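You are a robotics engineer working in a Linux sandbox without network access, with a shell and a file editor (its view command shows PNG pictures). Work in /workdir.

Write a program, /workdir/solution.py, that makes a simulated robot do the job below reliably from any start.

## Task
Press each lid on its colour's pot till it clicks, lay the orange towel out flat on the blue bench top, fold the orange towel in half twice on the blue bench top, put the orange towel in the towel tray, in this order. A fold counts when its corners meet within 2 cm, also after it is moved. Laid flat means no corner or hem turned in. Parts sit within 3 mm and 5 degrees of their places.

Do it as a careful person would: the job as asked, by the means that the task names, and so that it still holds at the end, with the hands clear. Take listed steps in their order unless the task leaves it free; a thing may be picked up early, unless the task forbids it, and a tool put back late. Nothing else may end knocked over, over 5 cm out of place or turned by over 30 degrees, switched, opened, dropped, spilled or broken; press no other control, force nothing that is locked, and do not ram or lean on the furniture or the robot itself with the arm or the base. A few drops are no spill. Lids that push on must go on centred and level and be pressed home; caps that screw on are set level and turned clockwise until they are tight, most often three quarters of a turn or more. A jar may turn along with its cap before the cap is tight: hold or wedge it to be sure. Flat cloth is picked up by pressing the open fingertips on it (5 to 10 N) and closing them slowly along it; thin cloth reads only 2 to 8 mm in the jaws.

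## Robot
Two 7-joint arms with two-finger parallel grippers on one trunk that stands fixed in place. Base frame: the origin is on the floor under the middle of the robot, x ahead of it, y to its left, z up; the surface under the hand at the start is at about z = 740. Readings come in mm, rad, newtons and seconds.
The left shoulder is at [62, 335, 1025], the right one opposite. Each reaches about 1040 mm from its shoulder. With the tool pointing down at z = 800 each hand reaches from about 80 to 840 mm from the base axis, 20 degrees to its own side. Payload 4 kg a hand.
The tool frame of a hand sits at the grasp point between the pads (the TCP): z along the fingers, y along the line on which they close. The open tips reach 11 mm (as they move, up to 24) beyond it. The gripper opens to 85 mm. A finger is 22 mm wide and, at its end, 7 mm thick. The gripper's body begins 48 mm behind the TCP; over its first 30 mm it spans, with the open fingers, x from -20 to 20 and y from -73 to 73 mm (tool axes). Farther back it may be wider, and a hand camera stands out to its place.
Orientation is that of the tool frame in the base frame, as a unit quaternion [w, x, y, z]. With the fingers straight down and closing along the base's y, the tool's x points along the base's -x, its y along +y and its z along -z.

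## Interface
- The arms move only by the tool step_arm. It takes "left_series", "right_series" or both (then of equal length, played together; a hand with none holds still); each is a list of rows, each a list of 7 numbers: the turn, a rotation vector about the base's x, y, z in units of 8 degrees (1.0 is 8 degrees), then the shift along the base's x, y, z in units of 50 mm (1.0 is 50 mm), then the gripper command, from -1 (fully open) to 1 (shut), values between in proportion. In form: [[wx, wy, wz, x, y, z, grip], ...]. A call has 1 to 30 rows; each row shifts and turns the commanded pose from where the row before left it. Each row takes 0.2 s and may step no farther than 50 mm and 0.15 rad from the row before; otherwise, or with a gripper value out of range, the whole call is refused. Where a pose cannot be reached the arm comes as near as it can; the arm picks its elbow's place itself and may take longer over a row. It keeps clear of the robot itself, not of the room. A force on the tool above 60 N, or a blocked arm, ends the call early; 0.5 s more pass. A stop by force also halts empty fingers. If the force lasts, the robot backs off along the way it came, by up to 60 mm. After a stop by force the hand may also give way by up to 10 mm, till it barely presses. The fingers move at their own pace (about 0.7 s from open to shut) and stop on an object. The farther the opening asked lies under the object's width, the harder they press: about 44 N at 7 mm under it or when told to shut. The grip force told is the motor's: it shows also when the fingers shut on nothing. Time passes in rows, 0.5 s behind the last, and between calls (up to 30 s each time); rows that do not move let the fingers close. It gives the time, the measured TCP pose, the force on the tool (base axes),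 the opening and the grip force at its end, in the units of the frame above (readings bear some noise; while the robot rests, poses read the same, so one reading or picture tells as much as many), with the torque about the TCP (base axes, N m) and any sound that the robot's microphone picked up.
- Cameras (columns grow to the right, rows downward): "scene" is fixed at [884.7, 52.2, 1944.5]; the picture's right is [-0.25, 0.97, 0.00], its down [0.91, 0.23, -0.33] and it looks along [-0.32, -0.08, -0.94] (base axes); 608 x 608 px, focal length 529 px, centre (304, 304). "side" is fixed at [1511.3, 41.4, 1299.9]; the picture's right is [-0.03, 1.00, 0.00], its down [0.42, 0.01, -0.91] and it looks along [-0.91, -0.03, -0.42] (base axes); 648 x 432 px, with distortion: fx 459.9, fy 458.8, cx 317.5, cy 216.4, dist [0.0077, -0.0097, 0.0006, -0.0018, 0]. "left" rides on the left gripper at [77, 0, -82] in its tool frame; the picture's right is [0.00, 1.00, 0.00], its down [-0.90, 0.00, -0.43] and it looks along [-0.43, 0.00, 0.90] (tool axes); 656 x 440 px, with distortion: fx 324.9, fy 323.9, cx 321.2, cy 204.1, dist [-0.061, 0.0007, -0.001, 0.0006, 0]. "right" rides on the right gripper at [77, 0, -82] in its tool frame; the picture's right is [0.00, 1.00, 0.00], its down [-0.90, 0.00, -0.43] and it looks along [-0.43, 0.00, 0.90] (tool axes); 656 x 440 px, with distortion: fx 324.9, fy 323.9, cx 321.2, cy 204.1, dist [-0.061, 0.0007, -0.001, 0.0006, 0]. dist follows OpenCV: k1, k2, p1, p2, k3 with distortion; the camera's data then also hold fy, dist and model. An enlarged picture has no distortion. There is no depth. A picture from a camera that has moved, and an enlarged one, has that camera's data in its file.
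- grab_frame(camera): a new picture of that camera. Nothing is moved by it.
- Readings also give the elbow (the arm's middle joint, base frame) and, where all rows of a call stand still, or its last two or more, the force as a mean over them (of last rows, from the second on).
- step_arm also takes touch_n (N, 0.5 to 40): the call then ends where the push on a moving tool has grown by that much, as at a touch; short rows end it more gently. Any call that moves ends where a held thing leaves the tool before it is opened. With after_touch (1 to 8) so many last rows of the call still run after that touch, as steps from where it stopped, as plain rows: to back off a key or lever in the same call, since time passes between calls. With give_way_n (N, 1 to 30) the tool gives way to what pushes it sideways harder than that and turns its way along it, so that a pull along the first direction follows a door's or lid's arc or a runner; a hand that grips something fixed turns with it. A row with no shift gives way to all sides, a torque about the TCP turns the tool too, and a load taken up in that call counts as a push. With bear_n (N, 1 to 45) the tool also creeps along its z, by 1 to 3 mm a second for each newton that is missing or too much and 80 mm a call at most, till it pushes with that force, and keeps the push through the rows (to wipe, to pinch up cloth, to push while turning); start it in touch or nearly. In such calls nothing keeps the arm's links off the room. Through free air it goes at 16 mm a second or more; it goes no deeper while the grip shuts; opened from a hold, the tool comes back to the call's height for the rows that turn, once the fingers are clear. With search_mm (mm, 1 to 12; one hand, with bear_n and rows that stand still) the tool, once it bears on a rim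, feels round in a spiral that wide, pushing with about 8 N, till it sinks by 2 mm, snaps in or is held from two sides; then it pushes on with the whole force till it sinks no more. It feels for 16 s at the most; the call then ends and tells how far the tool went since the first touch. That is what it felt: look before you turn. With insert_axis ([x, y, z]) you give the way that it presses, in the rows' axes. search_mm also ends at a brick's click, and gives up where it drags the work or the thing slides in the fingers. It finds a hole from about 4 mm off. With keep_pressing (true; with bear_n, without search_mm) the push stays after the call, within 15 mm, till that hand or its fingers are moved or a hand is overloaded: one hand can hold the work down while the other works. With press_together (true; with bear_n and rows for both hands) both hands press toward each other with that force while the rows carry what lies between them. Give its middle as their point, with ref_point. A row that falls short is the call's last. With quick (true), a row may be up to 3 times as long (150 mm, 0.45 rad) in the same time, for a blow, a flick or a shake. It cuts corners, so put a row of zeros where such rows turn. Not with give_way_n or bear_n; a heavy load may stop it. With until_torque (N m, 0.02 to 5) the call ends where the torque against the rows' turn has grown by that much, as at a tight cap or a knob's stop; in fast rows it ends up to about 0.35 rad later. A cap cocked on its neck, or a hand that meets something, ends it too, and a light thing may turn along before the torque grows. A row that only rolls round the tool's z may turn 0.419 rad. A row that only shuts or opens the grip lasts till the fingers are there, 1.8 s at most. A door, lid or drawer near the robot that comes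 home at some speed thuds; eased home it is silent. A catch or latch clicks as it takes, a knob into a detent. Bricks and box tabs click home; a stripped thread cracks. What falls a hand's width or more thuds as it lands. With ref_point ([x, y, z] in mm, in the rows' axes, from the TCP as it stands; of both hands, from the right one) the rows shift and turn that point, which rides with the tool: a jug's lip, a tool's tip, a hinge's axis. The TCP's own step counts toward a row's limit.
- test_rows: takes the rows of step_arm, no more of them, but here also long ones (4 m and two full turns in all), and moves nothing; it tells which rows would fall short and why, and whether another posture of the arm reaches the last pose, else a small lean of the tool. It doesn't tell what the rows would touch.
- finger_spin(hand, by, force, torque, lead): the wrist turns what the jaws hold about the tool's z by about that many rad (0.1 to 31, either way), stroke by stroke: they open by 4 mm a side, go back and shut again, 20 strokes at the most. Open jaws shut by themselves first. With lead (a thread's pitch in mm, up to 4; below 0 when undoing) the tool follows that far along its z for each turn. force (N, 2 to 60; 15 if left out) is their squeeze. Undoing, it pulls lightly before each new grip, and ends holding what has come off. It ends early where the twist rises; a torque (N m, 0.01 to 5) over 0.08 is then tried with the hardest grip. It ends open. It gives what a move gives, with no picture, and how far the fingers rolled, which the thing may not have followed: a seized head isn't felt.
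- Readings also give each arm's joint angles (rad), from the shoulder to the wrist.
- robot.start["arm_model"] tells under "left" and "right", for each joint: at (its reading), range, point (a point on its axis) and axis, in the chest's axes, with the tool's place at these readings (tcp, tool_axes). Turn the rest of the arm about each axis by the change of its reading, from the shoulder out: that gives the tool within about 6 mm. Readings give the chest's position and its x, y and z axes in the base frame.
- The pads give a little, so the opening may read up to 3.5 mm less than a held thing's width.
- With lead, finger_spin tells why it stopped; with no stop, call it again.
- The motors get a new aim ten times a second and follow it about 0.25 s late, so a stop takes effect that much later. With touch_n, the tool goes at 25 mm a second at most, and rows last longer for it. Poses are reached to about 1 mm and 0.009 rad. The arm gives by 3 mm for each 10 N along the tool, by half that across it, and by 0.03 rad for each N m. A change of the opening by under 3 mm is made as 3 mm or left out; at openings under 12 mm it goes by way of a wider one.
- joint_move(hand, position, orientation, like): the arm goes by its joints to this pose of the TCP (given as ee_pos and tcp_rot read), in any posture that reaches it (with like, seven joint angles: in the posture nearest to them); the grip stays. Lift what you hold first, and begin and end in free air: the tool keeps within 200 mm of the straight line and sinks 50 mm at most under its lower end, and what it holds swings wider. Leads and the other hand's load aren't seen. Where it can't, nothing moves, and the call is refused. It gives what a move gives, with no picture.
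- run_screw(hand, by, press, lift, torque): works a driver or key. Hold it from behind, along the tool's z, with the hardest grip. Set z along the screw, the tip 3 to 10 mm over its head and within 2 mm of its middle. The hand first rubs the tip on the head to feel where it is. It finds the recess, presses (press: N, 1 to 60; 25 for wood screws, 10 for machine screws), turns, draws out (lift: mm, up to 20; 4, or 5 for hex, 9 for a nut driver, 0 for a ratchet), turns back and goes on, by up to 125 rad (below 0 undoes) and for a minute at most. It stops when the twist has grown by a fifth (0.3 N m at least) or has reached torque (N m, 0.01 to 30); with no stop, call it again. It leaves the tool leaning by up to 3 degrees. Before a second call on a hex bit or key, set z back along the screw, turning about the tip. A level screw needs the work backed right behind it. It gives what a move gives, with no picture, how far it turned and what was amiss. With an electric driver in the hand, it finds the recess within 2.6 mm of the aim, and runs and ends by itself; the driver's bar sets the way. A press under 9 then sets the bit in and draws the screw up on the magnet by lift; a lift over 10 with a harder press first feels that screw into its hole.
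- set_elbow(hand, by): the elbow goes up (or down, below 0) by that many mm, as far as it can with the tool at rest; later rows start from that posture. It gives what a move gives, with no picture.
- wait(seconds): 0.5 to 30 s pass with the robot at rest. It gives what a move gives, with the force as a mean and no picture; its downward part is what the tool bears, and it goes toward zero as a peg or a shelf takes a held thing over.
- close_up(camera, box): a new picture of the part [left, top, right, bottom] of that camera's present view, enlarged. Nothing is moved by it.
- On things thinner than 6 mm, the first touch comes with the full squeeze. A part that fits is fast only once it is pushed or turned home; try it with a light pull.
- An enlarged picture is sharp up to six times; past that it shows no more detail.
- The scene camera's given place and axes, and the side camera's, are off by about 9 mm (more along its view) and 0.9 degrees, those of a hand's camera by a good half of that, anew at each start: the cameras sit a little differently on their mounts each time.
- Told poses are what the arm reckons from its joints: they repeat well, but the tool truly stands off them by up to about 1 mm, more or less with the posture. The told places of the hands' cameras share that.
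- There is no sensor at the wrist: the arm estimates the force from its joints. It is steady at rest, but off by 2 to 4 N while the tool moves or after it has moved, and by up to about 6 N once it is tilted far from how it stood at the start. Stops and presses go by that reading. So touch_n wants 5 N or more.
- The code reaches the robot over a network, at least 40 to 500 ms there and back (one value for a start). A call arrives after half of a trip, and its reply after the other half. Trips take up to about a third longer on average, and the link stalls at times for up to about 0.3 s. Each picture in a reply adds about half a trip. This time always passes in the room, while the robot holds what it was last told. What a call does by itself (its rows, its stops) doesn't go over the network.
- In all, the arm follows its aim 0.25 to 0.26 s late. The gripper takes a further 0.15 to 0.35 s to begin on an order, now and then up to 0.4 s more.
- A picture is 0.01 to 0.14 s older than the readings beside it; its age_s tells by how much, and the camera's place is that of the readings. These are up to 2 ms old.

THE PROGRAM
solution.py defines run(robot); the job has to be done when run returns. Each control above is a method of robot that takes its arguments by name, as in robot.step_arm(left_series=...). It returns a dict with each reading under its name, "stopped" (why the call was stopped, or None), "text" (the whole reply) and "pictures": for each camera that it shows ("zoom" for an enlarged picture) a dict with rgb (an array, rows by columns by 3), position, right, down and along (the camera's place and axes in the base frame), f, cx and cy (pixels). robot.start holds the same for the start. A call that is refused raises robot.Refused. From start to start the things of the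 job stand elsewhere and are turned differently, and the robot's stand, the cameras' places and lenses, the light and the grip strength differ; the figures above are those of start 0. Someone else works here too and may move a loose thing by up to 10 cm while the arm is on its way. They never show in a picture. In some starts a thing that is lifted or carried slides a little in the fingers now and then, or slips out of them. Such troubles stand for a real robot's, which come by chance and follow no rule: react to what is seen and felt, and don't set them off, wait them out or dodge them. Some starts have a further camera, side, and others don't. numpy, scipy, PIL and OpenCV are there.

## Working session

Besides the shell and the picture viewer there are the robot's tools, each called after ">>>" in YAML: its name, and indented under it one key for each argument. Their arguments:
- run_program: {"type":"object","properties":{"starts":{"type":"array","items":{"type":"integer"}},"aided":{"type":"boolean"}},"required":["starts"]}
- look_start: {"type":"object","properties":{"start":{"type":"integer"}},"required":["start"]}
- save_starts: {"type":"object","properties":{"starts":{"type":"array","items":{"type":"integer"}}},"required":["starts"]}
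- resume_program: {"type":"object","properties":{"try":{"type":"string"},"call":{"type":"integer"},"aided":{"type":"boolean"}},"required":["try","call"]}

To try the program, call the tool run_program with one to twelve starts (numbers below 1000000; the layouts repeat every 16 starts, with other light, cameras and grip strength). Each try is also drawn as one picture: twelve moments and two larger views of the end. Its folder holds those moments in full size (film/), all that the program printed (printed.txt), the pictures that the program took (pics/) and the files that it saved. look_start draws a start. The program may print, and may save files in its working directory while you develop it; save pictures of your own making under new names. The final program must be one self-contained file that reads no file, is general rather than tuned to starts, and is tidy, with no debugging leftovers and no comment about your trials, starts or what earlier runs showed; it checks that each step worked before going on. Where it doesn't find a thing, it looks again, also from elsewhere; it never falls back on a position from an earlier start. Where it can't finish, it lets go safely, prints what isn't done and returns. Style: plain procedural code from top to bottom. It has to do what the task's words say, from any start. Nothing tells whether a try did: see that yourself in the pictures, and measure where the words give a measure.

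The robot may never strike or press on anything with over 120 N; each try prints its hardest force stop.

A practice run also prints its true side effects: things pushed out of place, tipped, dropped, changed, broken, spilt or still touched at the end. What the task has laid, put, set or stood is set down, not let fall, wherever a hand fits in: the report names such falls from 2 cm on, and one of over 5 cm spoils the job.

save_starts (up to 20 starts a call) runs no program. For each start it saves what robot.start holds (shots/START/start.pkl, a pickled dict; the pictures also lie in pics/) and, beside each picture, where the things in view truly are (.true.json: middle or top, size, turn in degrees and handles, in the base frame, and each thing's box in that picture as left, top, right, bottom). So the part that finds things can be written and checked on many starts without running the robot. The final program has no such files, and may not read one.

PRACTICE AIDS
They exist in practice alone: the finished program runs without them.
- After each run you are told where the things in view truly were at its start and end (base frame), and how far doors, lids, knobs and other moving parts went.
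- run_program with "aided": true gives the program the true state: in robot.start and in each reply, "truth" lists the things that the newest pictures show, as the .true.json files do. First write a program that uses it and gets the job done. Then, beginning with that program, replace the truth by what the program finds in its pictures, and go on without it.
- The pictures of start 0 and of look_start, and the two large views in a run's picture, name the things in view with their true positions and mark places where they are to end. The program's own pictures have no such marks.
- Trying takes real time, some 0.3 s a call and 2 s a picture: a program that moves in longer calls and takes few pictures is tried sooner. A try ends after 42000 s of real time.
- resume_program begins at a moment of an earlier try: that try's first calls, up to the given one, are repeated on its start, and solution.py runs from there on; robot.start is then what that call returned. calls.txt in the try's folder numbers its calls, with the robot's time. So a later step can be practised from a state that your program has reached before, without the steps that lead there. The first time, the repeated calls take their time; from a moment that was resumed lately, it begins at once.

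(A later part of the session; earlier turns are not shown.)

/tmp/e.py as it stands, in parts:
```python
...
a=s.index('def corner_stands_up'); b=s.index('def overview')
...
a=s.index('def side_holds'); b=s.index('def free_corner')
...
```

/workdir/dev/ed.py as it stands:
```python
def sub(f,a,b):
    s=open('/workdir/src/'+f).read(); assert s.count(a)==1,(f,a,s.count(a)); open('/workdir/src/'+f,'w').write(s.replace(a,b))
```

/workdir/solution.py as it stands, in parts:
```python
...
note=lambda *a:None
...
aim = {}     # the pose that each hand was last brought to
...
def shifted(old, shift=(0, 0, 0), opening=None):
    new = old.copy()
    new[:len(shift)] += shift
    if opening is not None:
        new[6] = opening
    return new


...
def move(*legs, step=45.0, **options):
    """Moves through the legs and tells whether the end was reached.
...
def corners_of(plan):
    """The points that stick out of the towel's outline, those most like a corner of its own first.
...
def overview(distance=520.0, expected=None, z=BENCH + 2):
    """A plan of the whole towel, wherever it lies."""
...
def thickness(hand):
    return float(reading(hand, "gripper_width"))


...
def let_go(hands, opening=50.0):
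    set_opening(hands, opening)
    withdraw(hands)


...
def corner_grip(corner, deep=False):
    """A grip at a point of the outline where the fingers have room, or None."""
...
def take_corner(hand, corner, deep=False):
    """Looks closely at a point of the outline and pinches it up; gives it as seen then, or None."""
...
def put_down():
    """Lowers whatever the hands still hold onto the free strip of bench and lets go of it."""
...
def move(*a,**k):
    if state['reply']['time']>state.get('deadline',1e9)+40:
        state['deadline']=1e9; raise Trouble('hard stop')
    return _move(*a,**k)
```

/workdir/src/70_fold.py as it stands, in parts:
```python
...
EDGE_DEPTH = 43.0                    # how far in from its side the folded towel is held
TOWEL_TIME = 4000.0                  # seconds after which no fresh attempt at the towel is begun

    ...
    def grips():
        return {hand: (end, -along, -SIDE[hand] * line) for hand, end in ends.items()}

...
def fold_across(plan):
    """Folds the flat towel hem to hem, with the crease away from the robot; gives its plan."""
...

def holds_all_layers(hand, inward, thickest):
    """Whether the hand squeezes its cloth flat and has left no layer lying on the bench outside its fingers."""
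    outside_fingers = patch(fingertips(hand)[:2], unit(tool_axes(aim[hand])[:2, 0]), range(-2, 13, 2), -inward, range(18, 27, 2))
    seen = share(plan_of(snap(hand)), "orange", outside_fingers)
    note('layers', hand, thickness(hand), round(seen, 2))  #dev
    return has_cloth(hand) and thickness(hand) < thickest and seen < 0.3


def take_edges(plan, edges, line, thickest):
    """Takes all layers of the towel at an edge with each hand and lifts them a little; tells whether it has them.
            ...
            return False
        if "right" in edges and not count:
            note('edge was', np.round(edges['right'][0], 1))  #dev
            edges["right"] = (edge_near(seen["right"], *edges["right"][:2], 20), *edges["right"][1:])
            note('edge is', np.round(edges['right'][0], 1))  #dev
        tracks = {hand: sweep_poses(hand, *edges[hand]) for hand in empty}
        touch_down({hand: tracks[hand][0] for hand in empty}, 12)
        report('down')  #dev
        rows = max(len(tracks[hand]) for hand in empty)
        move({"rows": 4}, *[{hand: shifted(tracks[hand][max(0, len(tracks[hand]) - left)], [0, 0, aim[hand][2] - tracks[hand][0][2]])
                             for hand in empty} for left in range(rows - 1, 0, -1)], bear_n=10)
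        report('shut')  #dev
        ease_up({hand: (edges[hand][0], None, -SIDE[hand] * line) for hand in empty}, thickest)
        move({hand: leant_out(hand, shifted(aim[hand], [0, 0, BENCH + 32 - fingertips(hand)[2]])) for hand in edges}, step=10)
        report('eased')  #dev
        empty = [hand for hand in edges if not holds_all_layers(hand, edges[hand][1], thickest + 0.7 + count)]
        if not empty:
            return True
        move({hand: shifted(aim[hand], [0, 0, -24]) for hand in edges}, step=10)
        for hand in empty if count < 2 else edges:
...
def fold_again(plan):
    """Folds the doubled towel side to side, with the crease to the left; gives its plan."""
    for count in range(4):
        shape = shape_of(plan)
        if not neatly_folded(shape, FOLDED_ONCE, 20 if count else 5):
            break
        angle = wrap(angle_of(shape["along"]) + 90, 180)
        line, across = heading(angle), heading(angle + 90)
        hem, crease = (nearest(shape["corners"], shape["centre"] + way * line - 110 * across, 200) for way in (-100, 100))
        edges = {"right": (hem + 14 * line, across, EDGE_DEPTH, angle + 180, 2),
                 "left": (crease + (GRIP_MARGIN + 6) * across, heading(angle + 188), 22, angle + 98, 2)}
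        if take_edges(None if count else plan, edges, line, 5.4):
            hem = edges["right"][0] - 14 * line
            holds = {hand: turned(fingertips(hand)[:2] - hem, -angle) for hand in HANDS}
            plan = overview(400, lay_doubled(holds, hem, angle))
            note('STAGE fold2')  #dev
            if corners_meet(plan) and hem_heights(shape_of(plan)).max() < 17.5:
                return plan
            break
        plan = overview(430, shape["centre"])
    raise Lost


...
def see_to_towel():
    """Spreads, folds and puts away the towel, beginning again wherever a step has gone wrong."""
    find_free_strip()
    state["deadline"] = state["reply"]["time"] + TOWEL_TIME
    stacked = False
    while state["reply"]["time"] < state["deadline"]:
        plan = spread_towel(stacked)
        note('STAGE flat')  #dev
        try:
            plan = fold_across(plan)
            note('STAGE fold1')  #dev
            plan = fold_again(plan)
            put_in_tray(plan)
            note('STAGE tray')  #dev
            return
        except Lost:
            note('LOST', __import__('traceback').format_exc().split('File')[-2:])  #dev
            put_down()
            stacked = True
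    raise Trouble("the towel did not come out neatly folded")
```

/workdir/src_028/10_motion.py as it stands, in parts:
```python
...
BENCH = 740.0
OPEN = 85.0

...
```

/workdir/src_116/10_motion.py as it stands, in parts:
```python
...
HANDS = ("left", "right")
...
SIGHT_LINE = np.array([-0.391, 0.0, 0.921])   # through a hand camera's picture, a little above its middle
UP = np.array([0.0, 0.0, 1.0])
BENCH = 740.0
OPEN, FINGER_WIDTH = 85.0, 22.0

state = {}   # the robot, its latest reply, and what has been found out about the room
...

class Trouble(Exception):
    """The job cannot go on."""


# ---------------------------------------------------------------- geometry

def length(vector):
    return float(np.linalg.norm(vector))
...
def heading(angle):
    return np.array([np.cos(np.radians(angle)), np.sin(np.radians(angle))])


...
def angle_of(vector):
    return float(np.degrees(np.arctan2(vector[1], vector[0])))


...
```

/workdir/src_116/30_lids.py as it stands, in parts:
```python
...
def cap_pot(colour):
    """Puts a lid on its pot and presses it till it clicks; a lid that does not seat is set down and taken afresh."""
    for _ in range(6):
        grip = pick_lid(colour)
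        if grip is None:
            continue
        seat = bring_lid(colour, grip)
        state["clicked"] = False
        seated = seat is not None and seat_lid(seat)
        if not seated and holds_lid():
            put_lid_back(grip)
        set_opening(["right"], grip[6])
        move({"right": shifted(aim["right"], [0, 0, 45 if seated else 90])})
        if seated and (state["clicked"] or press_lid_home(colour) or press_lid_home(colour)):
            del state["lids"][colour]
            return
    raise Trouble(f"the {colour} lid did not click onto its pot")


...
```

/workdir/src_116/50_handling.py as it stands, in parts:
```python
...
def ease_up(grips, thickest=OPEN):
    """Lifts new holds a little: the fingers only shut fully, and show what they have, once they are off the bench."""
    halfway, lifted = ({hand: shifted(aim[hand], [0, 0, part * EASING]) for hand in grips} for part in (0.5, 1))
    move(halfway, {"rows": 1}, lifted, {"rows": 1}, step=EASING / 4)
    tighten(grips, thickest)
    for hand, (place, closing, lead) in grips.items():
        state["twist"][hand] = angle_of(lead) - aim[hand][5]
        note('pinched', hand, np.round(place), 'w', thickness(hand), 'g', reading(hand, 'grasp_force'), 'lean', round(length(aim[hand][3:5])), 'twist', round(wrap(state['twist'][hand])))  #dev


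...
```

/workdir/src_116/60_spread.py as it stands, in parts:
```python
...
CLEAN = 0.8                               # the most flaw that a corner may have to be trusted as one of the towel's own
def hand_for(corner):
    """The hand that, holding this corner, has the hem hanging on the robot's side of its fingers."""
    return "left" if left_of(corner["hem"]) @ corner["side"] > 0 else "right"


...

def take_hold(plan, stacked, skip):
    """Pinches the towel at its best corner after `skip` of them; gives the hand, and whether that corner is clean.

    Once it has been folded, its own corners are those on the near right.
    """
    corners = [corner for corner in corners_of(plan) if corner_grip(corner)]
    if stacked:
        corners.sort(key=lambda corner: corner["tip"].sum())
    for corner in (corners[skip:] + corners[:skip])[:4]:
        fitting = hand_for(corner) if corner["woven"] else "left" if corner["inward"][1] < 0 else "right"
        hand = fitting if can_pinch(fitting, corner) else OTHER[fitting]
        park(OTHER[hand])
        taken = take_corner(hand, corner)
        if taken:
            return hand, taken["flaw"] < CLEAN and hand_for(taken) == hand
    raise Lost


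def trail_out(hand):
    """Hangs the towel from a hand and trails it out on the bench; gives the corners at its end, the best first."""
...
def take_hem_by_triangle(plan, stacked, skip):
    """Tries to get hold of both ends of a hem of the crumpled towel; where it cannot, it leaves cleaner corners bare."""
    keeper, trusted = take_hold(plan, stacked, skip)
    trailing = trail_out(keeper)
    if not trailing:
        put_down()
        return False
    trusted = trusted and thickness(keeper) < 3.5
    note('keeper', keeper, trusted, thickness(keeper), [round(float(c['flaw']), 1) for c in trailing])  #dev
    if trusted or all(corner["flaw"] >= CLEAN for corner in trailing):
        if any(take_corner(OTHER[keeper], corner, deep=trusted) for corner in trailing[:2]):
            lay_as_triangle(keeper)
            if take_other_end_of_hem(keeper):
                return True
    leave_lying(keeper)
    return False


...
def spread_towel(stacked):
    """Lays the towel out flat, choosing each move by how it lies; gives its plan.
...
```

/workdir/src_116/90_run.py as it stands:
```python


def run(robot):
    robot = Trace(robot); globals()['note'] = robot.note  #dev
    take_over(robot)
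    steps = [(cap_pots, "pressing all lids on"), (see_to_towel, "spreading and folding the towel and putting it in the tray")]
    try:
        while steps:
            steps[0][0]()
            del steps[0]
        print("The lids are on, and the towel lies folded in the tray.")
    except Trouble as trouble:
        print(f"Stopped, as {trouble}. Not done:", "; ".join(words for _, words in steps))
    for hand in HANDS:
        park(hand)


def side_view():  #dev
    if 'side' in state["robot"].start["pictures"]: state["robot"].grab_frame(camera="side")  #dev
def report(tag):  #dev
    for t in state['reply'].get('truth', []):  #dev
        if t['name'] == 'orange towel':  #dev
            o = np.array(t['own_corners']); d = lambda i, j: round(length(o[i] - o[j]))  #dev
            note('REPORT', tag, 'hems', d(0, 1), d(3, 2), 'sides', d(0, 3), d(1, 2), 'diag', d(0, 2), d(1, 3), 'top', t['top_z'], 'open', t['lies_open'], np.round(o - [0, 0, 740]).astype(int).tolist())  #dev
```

```bash
cd /workdir && sed -n 1,40p dev/fold2stat.py; python3 dev/fold2stat.py '11[2-6]*' | cut -c1-230
```

```text
"""per second fold: where the held pair's corners are (top T, bottom B) from the right fingertips, and the final stack"""
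import sys,glob,re,numpy as np
def calls(run):
    out=[]; tw=None; P={}
    for l in open(run+'/trace.txt'):
        if re.match(r'\d+ ',l): out.append(dict(n=int(l.split()[0]),head=l.split()[2],notes=[],tw=tw,P=dict(P)))
        elif l.startswith('     towel'): tw=np.array(eval(l[11:l.index('open')]),float)-[0,0,740]; out[-1]['tw']=tw
        elif l.startswith(('     l ','     r ')):
            P[l[5]]=(np.array(eval(l[7:l.index(']')+1]))-[0,0,740],float(re.search(r'w=([\d.]+)',l)[1])); out[-1]['P']=dict(P)
        elif l.startswith('## ') and out: out[-1]['notes'].append(l[3:].strip())
    return out
f=lambda v:'('+' '.join(f'{x:3.0f}' for x in v)+')'
if __name__=='__main__':
  for run in sorted(glob.glob('/workdir/runs/'+sys.argv[1])):
    C=calls(run); top=None
    for i,c in enumerate(C):
        if any(n=='STAGE flat' for n in c['notes']): top=set(np.argsort(c['tw'][:,0])[:2])
        if any(n=='STAGE fold1' for n in c['notes']):
            o=c['tw']; R=set(np.argsort(o[:,1])[:2]); T=(R&top).pop(); B=(R-top).pop(); t=(top-R).pop(); b=({0,1,2,3}-R-top).pop()
            line=f"{run[-3:]}@{c['n']} B-T {f(o[B]-o[T])} b-t {f(o[b]-o[t])}"; done=False
            for d in C[i+1:]:
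                N=' '.join(d['notes']); o=d['tw']
                if 'LOST' in N and 'STAGE fold2' not in N: break
                if 'REPORT eased' in N or 'REPORT hanging' in N: p,w=d['P']['r']; line+=f"\n   {d['n']} {'eased' if 'eased' in N else 'hang '} w {w} T {f(o[T]-p)} B {f(o[B]-p)}"+(f" b-t {f(o[b]-o[t])}" if 'hang' in N else '')
                if 'REPORT station' in N: p,w=d['P']['r']; last=f"\n   {d['n']} down  w {w} T {f(o[T]-p)} B {f(o[B]-p)} b {f(o[b]-p)} t {f(o[t]-p)}"
                if 'STAGE fold2' in N: line+=last+f"\n   {d['n']} end         T {f(o[T]-p)} B {f(o[B]-p)} b {f(o[b]-p)} t {f(o[t]-p)} MOST {max(np.linalg.norm(u-v) for u in o for v in o):.0f}"; done=True; break
            if done: print(line)
138@262 B-T (  2  -4  -1) b-t (  2   0  -1)
   274 eased w 4.7 T (-10   0 -20) B ( -8   1 -26)
   280 hang  w 4.4 T (  1  -4 -22) B (  4  -4 -26) b-t (  3 -14   2)
   290 down  w 4.4 T ( -4  -2 -22) B (  0  -4 -26) b (-10 -28 -31) t (-12 -22 -33)
   299 end         T (  2 -32 -31) B (  4 -32 -32) b (-10 -28 -33) t (-14 -22 -33) MOST 21
139@299 B-T (  4  -4   0) b-t (  2  -4  -1)
   313 eased w 5.2 T (-13   0 -21) B (-11   1 -25)
   319 hang  w 5.2 T ( -3  -2 -25) B (  0  -3 -28) b-t (  7 -28   0)
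   329 down  w 5.2 T ( -8  -3 -23) B ( -5  -2 -27) b ( -1 -29 -34) t ( -8 -17 -34)
   338 end         T ( -7 -28 -32) B ( -4 -30 -34) b ( 11 -40 -34) t (  3 -28 -34) MOST 22
140@283 B-T (  2  -2  -1) b-t (  2  -3  -3)
   295 eased w 4.9 T (-11   1 -16) B ( -9   2 -24)
   301 hang  w 4.9 T ( -2  -1 -19) B (  3  -3 -24) b-t ( -3 -11  -5)
   311 down  w 4.9 T ( -7  -2 -18) B ( -4  -2 -26) b ( -3 -35 -34) t ( -9 -23 -36)
   320 end         T ( -5 -32 -34) B ( -1 -35 -36) b ( 11 -39 -36) t (  0 -27 -36) MOST 18
141@287 B-T (  2   1  -3) b-t (  3   0  -1)
   301 eased w 4.8 T (-13   0 -20) B ( -9   1 -25)
   307 hang  w 4.8 T ( -2  -2 -20) B (  3  -3 -24) b-t ( 13 -14  -3)
   317 down  w 4.8 T ( -3  -2 -20) B (  0  -1 -25) b (  4 -28 -14) t (-17  -8 -34)
   326 end         T ( -5 -32 -27) B ( -4 -17 -32) b ( -2 -38 -28) t (-17 -13 -35) MOST 30
143@241 B-T (  3   1  -4) b-t (  3  -2  -1)
   255 eased w 5.9 T (-10   1 -21) B ( -9   2 -25)
   272 eased w 3.2 T (-11   1 -21) B ( -8   1 -32)
   289 eased w 4.9 T (-12   1 -22) B (-16   2 -23)
   295 hang  w 4.9 T ( -1  -2 -24) B ( -4  -1 -28) b-t ( 10   8 -12)
   305 down  w 4.3 T ( -6  -2 -22) B (-10  -2 -24) b ( -5 -30 -34) t (-28  -4 -33)
   314 end         T ( -7 -29 -32) B (-10 -25 -34) b ( -2 -35 -34) t (-27  -7 -33) MOST 38
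144@258 B-T (  6  -1  -2) b-t (  2  -2  -1)
   270 eased w 4.3 T (-11   0 -16) B ( -9   1 -24)
   276 hang  w 4.3 T ( -3  -1 -19) B (  2  -3 -25) b-t (  8   1  -5)
   286 down  w 4.3 T ( -7  -3 -18) B ( -3  -2 -24) b (  1 -38 -32) t ( -6 -30 -32)
   295 end         T ( -4 -33 -30) B ( -6 -34 -32) b (  1 -42 -34) t ( -7 -33 -34) MOST 12
146@267 B-T (  4   4  -7) b-t (  1   2  -2)
   279 eased w 2.3 T ( -6   0  -6) B ( -2   2 -24)
   285 hang  w 2.3 T ( -4   0  -7) B (  4  -2 -23) b-t ( -2 -15 -54)
   295 down  w 2.3 T ( -4  -0  -7) B (  3  -1 -23) b (-10 -41 -34) t ( 27  90 -34)
   304 end         T ( -8 -31 -29) B ( -5 -18 -25) b (-10 -41 -34) t ( 27  90 -34) MOST 136
151@269 B-T ( -3  -5  -9) b-t (  2  -2  -2)
   280 eased w 5.3 T (  3  -1  -6) B (-12   1 -24)
   286 hang  w 5.0 T (  6  -3  -3) B ( -2  -2 -27) b-t (  0  -5  -1)
   296 down  w 5.0 T (  9  -0  -6) B ( -6  -2 -26) b ( -4 -36 -33) t (-10 -16 -35)
   305 end         T ( -4 -32 -18) B ( -5 -38 -33) b ( -5 -40 -35) t (-12 -20 -35) MOST 22
152@253 B-T (  5   3  -1) b-t (  8  -2  -1)
   264 eased w 3.2 T (-11   1 -20) B ( -6   1 -22)
   270 hang  w 3.2 T ( -0  -2 -22) B (  6  -3 -22) b-t (-10  -6   3)
   280 down  w 3.2 T ( -6  -3 -21) B ( -1  -2 -23) b ( -6 -37 -33) t (-14 -16 -35)
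   289 end         T ( -2 -36 -33) B (  3 -32 -33) b ( -5 -39 -35) t (-14 -18 -35) MOST 23
153@302 B-T (  2  10   0) b-t ( 10  10   0)
   314 eased w 4.1 T (-10   1 -19) B ( -8   2 -25)
   320 hang  w 4.1 T ( -1  -2 -22) B (  4  -3 -26) b-t ( -2 -11 -16)
   330 down  w 4.1 T ( -7  -1 -20) B ( -3  -1 -26) b ( -8 -37 -34) t (-19  -4 -34)
   339 end         T ( -7 -33 -29) B ( -0 -16 -31) b ( -5 -42 -34) t (-18 -10 -34) MOST 35
155@306 B-T (  2  -5  -1) b-t (  4  -5  -1)
   320 eased w 10.8 T (-11  -5  -4) B (-19 -28 -55)
   337 eased w 5.2 T (-13   0 -18) B (-19   0 -20)
   343 hang  w 5.2 T ( -4  -2 -21) B ( -8  -1 -26) b-t (  9 -57  -1)
   353 down  w 5.2 T ( -7  -4 -19) B (-12  -5 -23) b ( -1 -47 -35) t (-13 -19 -35)
   362 end         T ( -3 -35 -32) B (-11 -36 -34) b ( -4 -51 -35) t (-16 -23 -35) MOST 30
156@262 B-T (  9  -2  -2) b-t (  1  -2  -3)
   276 eased w 8.1 T (-12   0 -22) B ( -5   1 -25)
   293 eased w 5.1 T ( -9  -0  -6) B (-14   2 -26)
   336 hang  w 3.9 T (  6  -2  -8) B ( -0  -2 -29) b-t (  3  -5  -3)
   343 down  w 3.9 T (  4  -1 -10) B ( -6  -2 -29) b ( -8 -37 -29) t (-12 -25 -34)
   351 end         T (-12 -31 -18) B (-11 -31 -31) b ( -6 -44 -31) t (-12 -32 -34) MOST 19
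158@252 B-T (  5  -1  -2) b-t (  7  -1  -5)
   264 eased w 4.3 T (-14   0 -19) B ( -6   2 -25)
   307 hang  w 4.1 T ( -2  -3 -24) B (  6  -5 -27) b-t (  7  -9  -9)
   314 down  w 4.1 T ( -9  -2 -22) B ( -1  -2 -28) b ( -2 -36 -32) t (-13 -21 -35)
   322 end         T ( -9 -34 -32) B ( -2 -34 -33) b ( -2 -38 -35) t (-13 -23 -35) MOST 19
159@297 B-T (  6  -1  -4) b-t (  4  -3  -1)
   308 eased w 4.0 T (-14   1 -19) B ( -8   2 -25)
   351 hang  w 3.5 T ( -4  -1 -22) B (  5  -3 -26) b-t (  2  -1   2)
   358 down  w 3.5 T ( -9  -1 -21) B ( -1  -1 -27) b (-11 -32 -31) t (-14 -27 -34)
   366 end         T (-12 -36 -31) B ( -6 -34 -31) b (-10 -37 -34) t (-13 -32 -34) MOST 8
160@243 B-T (  5  -6  -3) b-t (  3  -3  -1)
   257 eased w 9.7 T (-11  -3 -12) B ( -8  -0 -26)
   276 eased w 7.9 T (-11  -2 -22) B (-14  -1 -25)
   295 eased w 5.8 T (-13   0 -20) B (-18   0 -24)
   338 hang  w 4.3 T ( -1  -2 -23) B ( -3  -2 -28) b-t (  6  -9   1)
   345 down  w 4.3 T ( -8  -3 -22) B (-11  -3 -26) b ( -6 -32 -18) t (-12 -18 -34)
   353 end         T ( -3 -37 -27) B (-11 -37 -28) b ( -6 -47 -23) t (-10 -31 -34) MOST 20
161@266 B-T (  2   1  -2) b-t (  3  -1  -1)
   278 eased w 4.4 T (-12   0 -19) B (-10   1 -24)
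   321 hang  w 4.0 T ( -6  -0 -21) B ( -2  -2 -28) b-t (  2  -7  -5)
   328 down  w 4.0 T ( -8  -1 -21) B ( -3  -2 -28) b ( -4 -33 -29) t ( -8 -19 -34)
   339 end         T (104 -100 -34) B (  5 -57 -31) b (  4 -61 -33) t ( -3 -47 -34) MOST 119
162@249 B-T (  2   5  -8) b-t (  1   3  -2)
   260 eased w 2.5 T ( -5   1  -8) B ( -8 -31 -55)
   276 eased w 3.6 T (-11   1 -18) B ( -8   2 -24)
   295 eased w 7.2 T (-11  -1 -21) B (-12   0 -25)
   324 eased w 3.6 T (-10   0 -13) B (-10   2 -25)
   340 eased w 3.2 T (-17   0 -10) B (-20   2 -24)
   357 eased w 4.0 T (-19   1 -17) B (-21   3 -24)
   400 hang  w 3.6 T (-12   0 -22) B (-10  -1 -30) b-t (-38 -54 -47)
   407 down  w 3.6 T (-14  -2 -21) B (-13  -2 -29) b ( -9 -35 -35) t ( 25  93 -35)
   415 end         T (-15 -37 -34) B (-16 -29 -35) b ( -8 -39 -35) t ( 24  91 -35) MOST 134
163@274 B-T (  2  -4   0) b-t (  5   3   0)
   286 eased w 3.1 T ( -4   0 -12) B ( -5   1 -26)
   329 hang  w 3.1 T (  1  -1 -12) B (  5  -3 -26) b-t ( 34   4 -33)
   336 down  w 3.1 T ( -1  -0 -12) B (  3  -1 -26) b (-10 -26 -29) t (-44  28 -33)
   344 end         T ( -3 -35 -33) B ( -3 -13 -31) b (-11 -28 -31) t (-44  28 -33) MOST 75
165@254 B-T (  6   2  -2) b-t (  4   0  -2)
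   265 eased w 4.8 T (-13   0 -22) B ( -7   1 -25)
   308 hang  w 4.5 T ( -2  -2 -23) B (  8  -3 -25) b-t (  9   7  -7)
   315 down  w 4.5 T ( -8  -1 -22) B (  2  -1 -26) b (  0 -38 -29) t (-12 -23 -34)
   323 end         T ( -6 -40 -34) B (  4 -12 -31) b ( 10 -43 -33) t ( -8 -30 -34) MOST 32
166@296 B-T (  4  -1  -3) b-t (  5  -2  -4)
   307 eased w 3.9 T ( -8   0 -18) B ( -6   0 -25)
   350 hang  w 3.9 T ( -0  -2 -19) B (  4  -4 -25) b-t (  5   1  -2)
   357 down  w 3.9 T ( -4  -2 -18) B ( -1  -2 -26) b ( -8 -32 -34) t (-14 -26 -34)
   365 end         T ( -9 -36 -32) B ( -1 -36 -31) b ( -7 -36 -34) t (-13 -30 -34) MOST 14
167@263 B-T (  3   2  -2) b-t (  4  -1  -1)
   274 eased w 3.5 T (-14   1 -18) B (-12   2 -24)
   317 hang  w 3.2 T ( -4  -1 -23) B ( -0  -2 -29) b-t ( -5 -13   0)
   324 down  w 3.2 T ( -8  -0 -22) B ( -5  -1 -29) b (-13 -30 -30) t (-15 -22 -34)
   332 end         T (-17 -25 -29) B (-13 -26 -30) b (-14 -33 -32) t (-16 -24 -34) MOST 9
168@257 B-T (  7   0  -2) b-t (  5  -2  -2)
   269 eased w 3.7 T (-10   2 -19) B ( -5   3 -26)
   275 hang  w 3.7 T ( -0  -1 -21) B (  6  -1 -25) b-t (  6   0   0)
   283 down  w 3.7 T ( -5  -2 -20) B (  1  -0 -26) b ( 19 -31 -31) t ( -3 -28 -34)
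   291 end         T (  3 -37 -29) B ( 10 -32 -30) b ( 22 -35 -32) t (  0 -32 -34) MOST 22
169@248 B-T (  1  -5  -1) b-t (  3  -1  -2)
   259 eased w 4.8 T (-12   0 -17) B (-10   1 -24)
   265 hang  w 4.8 T ( -4  -2 -21) B (  1  -2 -26) b-t (  1  -6   1)
   273 down  w 4.8 T ( -7  -4 -20) B ( -2  -2 -26) b (  2 -33 -29) t ( -3 -27 -34)
   281 end         T ( -6 -33 -32) B ( -1 -34 -33) b (  3 -38 -34) t ( -3 -31 -34) MOST 10
169@384 B-T (  4  -1  -1) b-t (  0  -3  -3)
   395 eased w 4.8 T (-13   0 -15) B ( -9   2 -20)
   416 hang  w 4.4 T ( -6  -2 -20) B (  0  -2 -23) b-t (  5  -3  -2)
   424 down  w 4.8 T ( -9  -3 -19) B ( -4  -2 -23) b (  0 -38 -30) t ( -4 -34 -35)
   432 end         T ( -7 -38 -32) B ( -1 -38 -33) b (  0 -43 -35) t ( -5 -37 -35) MOST 9
170@279 B-T (  2  -1  -1) b-t (  4   1  -2)
   291 eased w 3.9 T (-10   1 -18) B ( -8   2 -25)
   297 hang  w 3.9 T ( -0  -2 -20) B (  4  -2 -26) b-t ( 10 -11  -5)
   305 down  w 3.9 T ( -5  -2 -19) B ( -2  -2 -26) b (  3 -34 -31) t ( -8 -20 -34)
   313 end         T ( -2 -27 -33) B (  5 -13 -31) b (  9 -37 -32) t ( -4 -24 -34) MOST 24
170@484 B-T (  4  -8  -1) b-t (  6  -4  -7)
   496 eased w 3.3 T ( -3   0 -14) B ( -7   1 -26)
   517 hang  w 3.3 T (  4  -2 -14) B (  5  -3 -26) b-t ( 12   3   1)
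   525 down  w 3.3 T (  0  -2 -14) B ( -1  -2 -26) b (  2 -30 -27) t ( -8 -20 -34)
   533 end         T (  4 -24 -30) B ( -2  -4 -30) b (  0 -32 -26) t ( -7 -20 -34) MOST 28
171@293 B-T (  5   9  -1) b-t (  6   2   0)
   305 eased w 3.7 T (-12   1 -19) B ( -0   1 -16)
   311 hang  w 3.7 T ( -4  -1 -23) B (  5  -1 -15) b-t ( -1   4 -12)
   319 down  w 3.7 T ( -7  -3 -22) B (  3   0 -15) b (  3 -33 -34) t ( -4 -12 -33)
   327 end         T (  5 -37 -32) B (  9 -19 -30) b (  5 -37 -34) t ( -2 -15 -33) MOST 23
171@540 B-T (  5   7  -3) b-t (  4   5   0)
   552 eased w 2.2 T (  5   0  -9) B (  1   0 -31)
   558 hang  w 2.2 T (  8  -1  -7) B (  8  -3 -26) b-t ( 37   2 -33)
   566 down  w 2.2 T (  7   1  -8) B (  1  -1 -27) b ( -7 -32 -34) t (-33  32 -17)
   574 end         T (  8 -31 -25) B ( -2  -3 -32) b ( -7 -32 -34) t (-32  32 -17) MOST 75
172@245 B-T (  9  -6   0) b-t (  3  -5  -4)
   259 eased w 7.9 T (-11  -0 -22) B ( -7  -0 -25)
   279 eased w 10.4 T (-16  -3 -12) B (-12  -0 -26)
   299 eased w 7.6 T (-15  -4 -12) B (-12   2 -27)
   305 hang  w 7.6 T ( -9  -7 -17) B (  1  -2 -30) b-t (  9  -4  -7)
   313 down  w 7.2 T ( -9  -9 -14) B ( -6  -4 -29) b (  7 -30 -30) t ( -3 -21 -34)
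   321 end         T ( -5 -29 -30) B (  2 -27 -34) b ( 10 -30 -34) t ( -2 -22 -34) MOST 16
172@448 B-T (  7  -3  -6) b-t (  3  -7  -1)
   462 eased w 11.2 T ( -9  -5  -6) B (-15 -22 -56)
   479 eased w 4.0 T ( -8  -1  -9) B (-12   0 -13)
   500 hang  w 4.0 T ( -3  -2 -11) B ( -4  -2 -16) b-t ( 13  -3  -2)
   508 down  w 4.0 T ( -5  -2 -10) B ( -8  -4 -14) b ( 15 -44 -32) t ( -9 -28 -34)
   516 end         T (  7 -40 -28) B ( -0 -36 -34) b ( 17 -48 -34) t ( -8 -32 -34) MOST 30
173@463 B-T (  3 -19  -1) b-t (-17 -18   8)
   477 eased w 3.0 T (-12   0  -7) B (-10   1 -24)
   483 hang  w 2.7 T ( -7  -1 -12) B (  3  -2 -25) b-t (-22  10  17)
   491 down  w 2.7 T ( -8  -3 -11) B ( -1  -2 -26) b (  0 -19 -34) t ( 17 -25 -31)
   499 end         T (  1 -21 -30) B (  7 -32 -34) b ( -2 -19 -34) t ( 16 -26 -34) MOST 19
174@256 B-T (  5  -3  -1) b-t (  5  -2  -4)
   267 eased w 3.6 T ( -8   1 -17) B ( -4   2 -25)
   273 hang  w 3.6 T ( -1  -2 -19) B (  6  -1 -25) b-t (  5  -3  -2)
   281 down  w 3.6 T ( -4  -2 -18) B (  1  -1 -26) b (  5 -33 -32) t ( -3 -27 -34)
   289 end         T (  5 -40 -28) B (  9 -38 -30) b (  4 -37 -32) t ( -3 -31 -34) MOST 14
174@473 B-T (  5  -2  -7) b-t ( -6   6 -17)
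   487 eased w 4.0 T (-10   0 -18) B ( -6   1 -25)
   508 hang  w 4.0 T ( -1  -2 -22) B (  5  -2 -27) b-t (  6 -28 -12)
   516 down  w 4.0 T ( -6  -3 -21) B ( -1  -1 -27) b (  2 -35 -34) t (  3 -20 -34)
   524 end         T ( -7 -27 -25) B ( -3 -27 -31) b (  1 -36 -34) t (  3 -21 -34) MOST 15
176@245 B-T (  3   0  -7) b-t (  2  -3  -1)
   257 eased w 4.0 T (-10   1 -18) B ( -5   1 -24)
   263 hang  w 4.0 T ( -2  -2 -21) B (  4  -2 -23) b-t (  2 -21  -3)
   271 down  w 4.0 T ( -5  -2 -20) B (  0  -2 -24) b (  3 -35 -34) t ( -7 -16 -32)
   279 end         T (  3 -31 -31) B (  5 -32 -32) b (  4 -37 -34) t ( -5 -18 -33) MOST 21
177@245 B-T (  2   1  -4) b-t (  3   1  -1)
   256 eased w 4.5 T (-11   0 -18) B ( -9   2 -25)
   262 hang  w 4.5 T ( -6  -1 -20) B ( -2  -1 -26) b-t (  6   0 -10)
   270 down  w 4.5 T ( -6  -4 -20) B ( -3  -2 -26) b (  3 -31 -32) t ( -9   3 -34)
   278 end         T ( 14 -36 -34) B (  6 -34 -32) b (  6 -34 -34) t ( -7   1 -34) MOST 43
177@396 B-T (  3   4   0) b-t (  3   3  -1)
   408 eased w 2.4 T (-13   3 -24) B ( -5 -31 -55)
   425 eased w 3.2 T (-15   2 -10) B ( -9   2 -24)
   446 hang  w 3.2 T (-13   0 -14) B ( -2  -1 -26) b-t ( 14 -10 -13)
   454 down  w 3.2 T (-13  -4 -13) B ( -3  -2 -26) b (  2 -36 -30) t (-10 -14 -34)
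   462 end         T (  2 -38 -33) B (  3 -35 -32) b (  5 -41 -34) t ( -8 -19 -34) MOST 26
178@303 B-T (  3  -1  -2) b-t (  0  -3  -2)
   314 eased w 3.0 T ( -7  -0   4) B (  4   1  -6)
   320 hang  w 3.0 T ( -8   1   1) B (  5  -0  -5) b-t (  7 -29   3)
   328 down  w 2.7 T ( -8  -1   2) B (  5   1  -5) b ( -3 -30 -32) t ( -2 -27 -33)
   336 end         T ( -7 -26 -17) B (  6 -26 -17) b ( -3 -30 -32) t ( -2 -28 -33) MOST 18
178@493 B-T (  4   1  -3) b-t ( -1  -2  -1)
   505 eased w 5.3 T (-10   0 -20) B ( -6   0 -25)
   526 hang  w 4.9 T ( -4  -2 -22) B (  3  -2 -26) b-t (  1  -2  -2)
   534 down  w 4.9 T ( -6  -3 -23) B (  2  -2 -28) b ( -3 -33 -34) t ( -5 -27 -34)
   542 end         T ( -8 -30 -28) B ( -2 -32 -30) b ( -3 -35 -33) t ( -5 -29 -34) MOST 9
179@276 B-T (  5   1   0) b-t (  6   4  -2)
   288 eased w 2.9 T ( -5   1 -11) B ( -4   2 -24)
   294 hang  w 2.9 T ( -1  -0 -12) B (  3  -1 -24) b-t ( 12 -17   5)
   302 down  w 2.9 T ( -2  -1 -11) B (  2  -1 -24) b (  5 -32 -23) t ( -3 -25 -34)
   310 end         T (  7 -18 -25) B ( 10 -13 -27) b (  7 -35 -23) t ( -3 -28 -34) MOST 23
179@554 B-T ( -7 -17 -11) b-t (  6  -5  -3)
   565 eased w 2.3 T (  1   1  -6) B ( -9   2 -23)
   571 hang  w 2.3 T (  2   1  -5) B ( -2  -1 -24) b-t ( 20 -27  -3)
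   579 down  w 2.3 T (  2   1  -6) B ( -4  -1 -25) b (  8 -25 -34) t (-17  -9 -31)
   587 end         T (  5 -20 -20) B (  4 -24 -29) b (  9 -29 -34) t (-17 -12 -30) MOST 31
181@247 B-T (  5   1  -2) b-t (  5  -1  -1)
   258 eased w 4.1 T (-14   1 -20) B ( -9   2 -26)
   263 hang  w 4.1 T ( -4  -2 -23) B (  3  -2 -27) b-t (  2  -1   2)
   271 down  w 4.1 T ( -8  -3 -22) B ( -2  -2 -27) b ( -1 -34 -35) t ( -5 -29 -38)
   279 end         T ( -6 -40 -35) B ( -0 -37 -36) b (  1 -39 -38) t ( -3 -35 -38) MOST 8
182@339 B-T ( 14   1   2) b-t (  2   5 -14)
   350 eased w 2.4 T ( -4  -0   3) B ( -4   1 -14)
   355 hang  w 2.4 T ( -5   0   2) B (  0  -1 -15) b-t ( 31 -21 -40)
   363 down  w 2.4 T ( -4  -1   2) B ( -1  -1 -15) b ( -3 -32 -38) t (-40  16 -39)
   371 end         T (  7 -44 -36) B (  3 -21 -37) b ( -3 -32 -39) t (-41  17 -39) MOST 78
183@272 B-T (  3   1  -1) b-t (  6   0  -3)
   283 eased w 4.4 T (-13   0 -17) B (-12   2 -24)
   288 hang  w 3.9 T ( -6  -1 -20) B ( -2  -2 -26) b-t (  6  -1   0)
   296 down  w 3.9 T ( -9  -3 -20) B ( -6  -3 -27) b (  7 -40 -38) t ( -5 -32 -39)
   304 end         T ( -8 -39 -37) B ( -3 -38 -39) b (  7 -42 -39) t ( -4 -34 -39) MOST 15
184@261 B-T (  4   3  -1) b-t (  7   0  -2)
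   273 eased w 4.0 T (-11   0 -20) B ( -7   1 -25)
   278 hang  w 4.0 T ( -0  -2 -22) B (  6  -2 -26) b-t (  2 -14   1)
   286 down  w 4.0 T ( -5  -3 -21) B ( -1  -2 -26) b (  1 -33 -35) t (  4 -23 -38)
   294 end         T (  2 -29 -34) B (  1 -30 -36) b (  1 -34 -38) t (  5 -24 -38) MOST 11
185@246 B-T (  2  -3  -1) b-t (  3   1  -2)
   258 eased w 4.3 T (-10   1 -20) B ( -8   1 -25)
   263 hang  w 4.3 T ( -0  -2 -21) B (  4  -2 -25) b-t (  2  -1  -1)
   271 down  w 4.3 T ( -4  -3 -21) B ( -1  -2 -25) b ( 16 -38 -36) t ( -0 -29 -38)
   279 end         T (  8 -36 -36) B (  9 -36 -38) b ( 17 -38 -38) t (  1 -29 -38) MOST 18
187@253 B-T ( 18  14   0) b-t (  3  -2  -5)
   265 eased w 4.3 T (-12   1 -21) B ( -4   1 -28)
   270 hang  w 4.3 T ( -4  -3 -23) B (  6  -3 -27) b-t (  3 -24  -9)
   278 down  w 4.3 T ( -6  -4 -22) B (  2  -2 -28) b ( -4 -36 -38) t ( -6 -21 -38)
   286 end         T ( -2 -33 -36) B ( 12 -15 -36) b ( -2 -40 -38) t ( -4 -25 -38) MOST 28
190@257 B-T (  4  -2  -1) b-t (  3  -3  -6)
   269 eased w 3.2 T (-10   0 -18) B ( -8   2 -24)
   274 hang  w 3.2 T ( -2  -2 -20) B (  3  -2 -25) b-t (  5  -7  -1)
   282 down  w 3.2 T ( -6  -3 -18) B ( -4  -2 -26) b (  1 -34 -36) t ( -7 -29 -38)
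   290 end         T ( -1 -40 -28) B (  3 -36 -30) b (  1 -35 -36) t ( -7 -30 -38) MOST 15
191@244 B-T (  4  -6  -6) b-t ( -4  -6  -5)
   258 eased w 6.8 T ( -9  -1 -10) B ( -7   1 -26)
   274 eased w 4.0 T (-12   3 -20) B (-10   4 -24)
   279 hang  w 4.0 T ( -4  -1 -22) B ( -1  -1 -26) b-t (  2  -6   1)
   287 down  w 3.6 T ( -7  -1 -22) B ( -4  -0 -26) b ( -0 -30 -35) t (  1 -26 -39)
   295 end         T ( -1 -32 -33) B (  2 -30 -35) b ( -0 -31 -37) t (  1 -27 -39) MOST 8
```

```bash
cd /workdir && python3 - <<'E'
import sys; sys.path.insert(0,'dev')
from ed import sub
f='70_fold.py'
sub(f,'''        if take_edges(None if count else plan, edges, line, 5.4):
            hem =''','''        if take_edges(None if count else plan, edges, line, 5.4):
            if thickness("right") < TWO_HEMS:
                let_go(HANDS)
                break
            hem =''')
sub(f,'''TOWEL_TIME = 4000.0 ''','''TWO_HEMS = 3.4                       # the least that the jaws read with a full fold of both layers in them
TOWEL_TIME = 4000.0 ''')
sub(f,'''        plan = spread_towel(stacked)
        note('STAGE flat')  #dev
''','''        plan = spread_towel(stacked)
        tell("The towel lies flat.")
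        note('STAGE flat')  #dev
''')
sub(f,'''            plan = fold_across(plan)
            note('STAGE fold1')  #dev
            plan = fold_again(plan)
''','''            plan = fold_across(plan)
            note('STAGE fold1')  #dev
            plan = fold_again(plan)
            tell("The towel is folded twice, and its corners meet.")
''')
sub(f,'''            put_down()
            stacked = True
''','''            tell("That did not come out neatly; the towel is spread again.")
            put_down()
            stacked = True
''')
sub('10_motion.py','''class Trouble(Exception):
    """The job cannot go on."""
''','''class Trouble(Exception):
    """The job cannot go on."""


def tell(words):
    print(f"{state['reply']['time']:5.0f} s  {words}")
''')
sub('30_lids.py','''            del state["lids"][colour]
            return
''','''            del state["lids"][colour]
            tell(f"The {colour} lid has clicked onto its pot.")
            return
''')
sub('90_run.py','''        print("The lids are on''','''        tell("The lids are on''')
sub('90_run.py','''        print(f"Stopped, as {trouble}. Not done:", "; ".join(words for _, words in steps))''','''        tell(f"Stopped, as {trouble}. Not done: " + "; ".join(words for _, words in steps))''')
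f='60_spread.py'
sub(f,'''def take_hold(plan, stacked, skip):
    """Pinches the towel at its best corner after `skip` of them; gives the hand, and whether that corner is clean.

    Once it has been folded, its own corners are those on the near right.
    """
    corners = [corner for corner in corners_of(plan) if corner_grip(corner)]
    if stacked:
        corners.sort(key=lambda corner: corner["tip"].sum())
''','''def take_hold(plan, toward, skip):
    """Pinches the towel at its best corner after `skip` of them; gives the hand, and whether that corner is clean.

    Where it may lie double, `toward` points to its own corners, and a pinch well in from one peels off the top layer.
    """
    corners = [corner for corner in corners_of(plan) if corner_grip(corner)]
    doubled = toward is not None
    if doubled:
        corners.sort(key=lambda corner: -corner["tip"] @ toward)
''')
sub(f,'''        taken = take_corner(hand, corner)
        if taken:
            return hand, taken["flaw"] < CLEAN and hand_for(taken) == hand
''','''        taken = take_corner(hand, corner, deep=doubled)
        if taken:
            return hand, not doubled and taken["flaw"] < CLEAN and hand_for(taken) == hand
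''')
sub(f,'''    keeper, trusted = take_hold(plan, stacked, skip)
    trailing = trail_out(keeper)
    if not trailing:
        put_down()
        return False
''','''    keeper, trusted = take_hold(plan, heading(225) if stacked else None, skip)
    trailing = trail_out(keeper)
    for _ in range(3):
        if not trailing:
            put_down()
            keeper, trusted = take_hold(overview(), heading(0), 0)
            trailing = trail_out(keeper)
    if not trailing:
        put_down()
        return False
''')
sub(f,'''    """Tries to get hold of both ends of a hem of the crumpled towel; where it cannot, it leaves cleaner corners bare."""
''','''    """Tries to get hold of both ends of a hem of the crumpled towel; where it cannot, it leaves cleaner corners bare.

    A towel that trails short hangs double, so it is put down and taken by its far end instead.
    """
''')
E
python3 build.py final && python3 -m pyflakes solution.py 2>/dev/null; grep -n "note(\|report(\|side_view\|inject\|#dev" solution.py; awk 'length>120' solution.py | wc -l; awk 'length>130' solution.py
```

```text
1677 lines
21
    return max(-excess.min() - 20, excess.max() - 5, *(shape["ends"] - 15), *(shape["gaps"] - 14), 4 * shape["stray"] - 16) < slack
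        move({"rows": 4}, *[{hand: shifted(tracks[hand][max(0, len(tracks[hand]) - left)], [0, 0, aim[hand][2] - tracks[hand][0][2]])
    move({hand: shifted(aim[hand], [*(8 * outward), -16])}, {hand: shifted(low, [0, 0, 5]), "step": 6}, {hand: low}, {"rows": 2}, step=20)
```

```bash
cd /workdir && python3 - <<'E'
import sys; sys.path.insert(0,'dev')
from ed import sub
f='60_spread.py'
sub(f,'''    keeper, trusted = take_hold(plan, heading(225) if stacked else None, skip)
    trailing = trail_out(keeper)
    for _ in range(3):
        if not trailing:
            put_down()
            keeper, trusted = take_hold(overview(), heading(0), 0)
            trailing = trail_out(keeper)
    if not trailing:
        put_down()
        return False
''','''    for toward in [heading(225) if stacked else None] + 3 * [heading(0)]:
        keeper, trusted = take_hold(plan, toward, skip)
        trailing = trail_out(keeper)
        if trailing:
            break
        put_down()
        plan, skip = overview(), 0
    else:
        return False
''')
E
grep -h "REFUSED" runs/1[01]*/trace.txt | cut -c1-140 | sort | uniq -c | sort -rn | head; grep -l "Traceback\|Error" runs/1[01]*/printed.txt; ls runs/116_start190; cat runs/116_start190/printed.txt; head -5 runs/116_start190/calls.txt
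```

```text
      5 REFUSED joint_move it found no way there; nothing moved
calls.txt
film
film.png
pics
printed.txt
shot_005.pkl
shot_008.pkl
shot_011.pkl
shot_014.pkl
shot_017.pkl
shot_020.pkl
shot_023.pkl
shot_026.pkl
shot_031.pkl
shot_034.pkl
shot_037.pkl
shot_040.pkl
shot_043.pkl
shot_047.pkl
shot_050.pkl
shot_055.pkl
shot_072.pkl
shot_075.pkl
shot_080.pkl
shot_096.pkl
shot_099.pkl
shot_104.pkl
shot_118.pkl
shot_121.pkl
shot_124.pkl
shot_127.pkl
shot_130.pkl
shot_133.pkl
shot_138.pkl
shot_156.pkl
shot_159.pkl
shot_163.pkl
shot_167.pkl
shot_171.pkl
shot_181.pkl
shot_184.pkl
shot_193.pkl
shot_201.pkl
shot_204.pkl
shot_214.pkl
shot_216.pkl
shot_223.pkl
shot_233.pkl
shot_236.pkl
shot_240.pkl
shot_242.pkl
shot_257.pkl
shot_261.pkl
shot_263.pkl
shot_271.pkl
shot_273.pkl
shot_275.pkl
shot_278.pkl
shot_281.pkl
shot_290.pkl
shot_294.pkl
shot_300.pkl
shot_304.pkl
shot_308.pkl
shot_318.pkl
shot_327.pkl
shot_331.pkl
shot_342.pkl
shot_352.pkl
solution.py
trace.txt
Stopped, as the towel could not be laid out flat in time. Not done: spreading and folding the towel and putting it in the tray
1 8.1 s joint_move
2 16.8 s joint_move
3 19.0 s step_arm
4 20.0 s step_arm
5 20.3 s grab_frame
```

```bash
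cd /workdir && python3 - <<'E'
import sys; sys.path.insert(0,'dev')
from ed import sub
f='70_fold.py'
sub(f,'TOWEL_TIME = 4000.0 ','TOWEL_TIME = 3600.0 ')
sub(f,'''    return max(-excess.min() - 20, excess.max() - 5, *(shape["ends"] - 15), *(shape["gaps"] - 14), 4 * shape["stray"] - 16) < slack
''','''    faults = [*(-excess - 20), *(excess - 5), *(shape["ends"] - 15), *(shape["gaps"] - 14), 4 * shape["stray"] - 16]
    return max(faults) < slack
''')
sub(f,'''        rows = max(len(tracks[hand]) for hand in empty)
        move({"rows": 4}, *[{hand: shifted(tracks[hand][max(0, len(tracks[hand]) - left)], [0, 0, aim[hand][2] - tracks[hand][0][2]])
                             for hand in empty} for left in range(rows - 1, 0, -1)], bear_n=10)
''','''        sweep(tracks)
''')
sub(f,'''def holds_all_layers(''','''def sweep(tracks):
    """Follows the tracks from the height at which the fingertips touched, pressing; all hands shut together."""
    rises = {hand: [0, 0, aim[hand][2] - track[0][2]] for hand, track in tracks.items()}
    legs = [{hand: shifted(track[max(0, len(track) - left)], rises[hand]) for hand, track in tracks.items()}
            for left in range(max(map(len, tracks.values())) - 1, 0, -1)]
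    move({"rows": 4}, *legs, bear_n=10)


def holds_all_layers(''')
sub(f,'''    move({hand: shifted(aim[hand], [*(8 * outward), -16])}, {hand: shifted(low, [0, 0, 5]), "step": 6}, {hand: low}, {"rows": 2}, step=20)
''','''    move({hand: shifted(aim[hand], [*(8 * outward), -16])}, {hand: shifted(low, [0, 0, 5]), "step": 6},
         {hand: low}, {"rows": 2}, step=20)
''')
E
python3 build.py final; python3 - <<'E'
import ast,re
s=open('/workdir/solution.py').read(); t=ast.parse(s)
names=[n.name for n in t.body if isinstance(n,(ast.FunctionDef,ast.ClassDef))]
for n in t.body:
    if isinstance(n,ast.Assign):
        for x in ast.walk(n.targets[0]):
            if isinstance(x,ast.Name): names.append(x.id)
print('unused',[n for n in names if len(re.findall(r'\b'+n+r'\b',s))<2], 'dups',[n for n in set(names) if names.count(n)>1])
import builtins
# undefined globals
import symtable
top=symtable.symtable(s,'s','exec'); g={x.get_name() for x in top.get_symbols() if x.is_assigned() or x.is_imported() or x.is_namespace()}
def walk(tb):
    for x in tb.get_symbols():
        if x.is_global() and x.get_name() not in g and not hasattr(builtins,x.get_name()): print('undefined',tb.get_name(),x.get_name())
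    for c in tb.get_children(): walk(c)
walk(top)
# unused locals / args
for f in t.body:
    if isinstance(f,ast.FunctionDef):
        loads={x.id for x in ast.walk(f) if isinstance(x,ast.Name) and isinstance(x.ctx,ast.Load)}
        st={x.id for x in ast.walk(f) if isinstance(x,ast.Name) and isinstance(x.ctx,ast.Store)}|{a.arg for a in f.args.args}
        u=st-loads-{'_'}
        if u: print('unused local',f.name,u)
E
awk 'length>122 {print FILENAME": "FNR": "length}' solution.py; tail -22 solution.py
```

```text
1684 lines
unused ['UP', 'FINGER_WIDTH'] dups []
unused local ease_up {'place', 'closing'}
solution.py: 1012: 125
solution.py: 1156: 127
solution.py: 1318: 125
solution.py: 1417: 125
solution.py: 1498: 126
solution.py: 1514: 129
solution.py: 1536: 126
solution.py: 1561: 123
solution.py: 1577: 123
solution.py: 1621: 124
solution.py: 1632: 125
solution.py: 1673: 126
            return
        except Lost:
            tell("That did not come out neatly; the towel is spread again.")
            put_down()
            stacked = True
    raise Trouble("the towel did not come out neatly folded")


def run(robot):
    take_over(robot)
    steps = [(cap_pots, "pressing all lids on"), (see_to_towel, "spreading and folding the towel and putting it in the tray")]
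    try:
        while steps:
            steps[0][0]()
            del steps[0]
        tell("The lids are on, and the towel lies folded in the tray.")
    except Trouble as trouble:
        tell(f"Stopped, as {trouble}. Not done: " + "; ".join(words for _, words in steps))
    for hand in HANDS:
        park(hand)
```

```bash
cd /workdir && python3 - <<'E'
import sys; sys.path.insert(0,'dev')
from ed import sub
sub('10_motion.py','UP = np.array([0.0, 0.0, 1.0])\n','')
sub('10_motion.py','OPEN, FINGER_WIDTH = 85.0, 22.0','OPEN = 85.0')
sub('50_handling.py','''    for hand, (place, closing, lead) in grips.items():
        state["twist"][hand] = angle_of(lead) - aim[hand][5]
        note('pinched', hand, np.round(place),''','''    for hand, (_, _, lead) in grips.items():
        state["twist"][hand] = angle_of(lead) - aim[hand][5]
        note('pinched', hand, np.round(grips[hand][0]),''')
sub('90_run.py','''    steps = [(cap_pots, "pressing all lids on"), (see_to_towel, "spreading and folding the towel and putting it in the tray")]
''','''    steps = [(cap_pots, "pressing all lids on"),
             (see_to_towel, "spreading and folding the towel and putting it in the tray")]
''')
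E
python3 build.py final; cp -r src src_117; python3 -c "import solution"
```

```text
1684 lines
```

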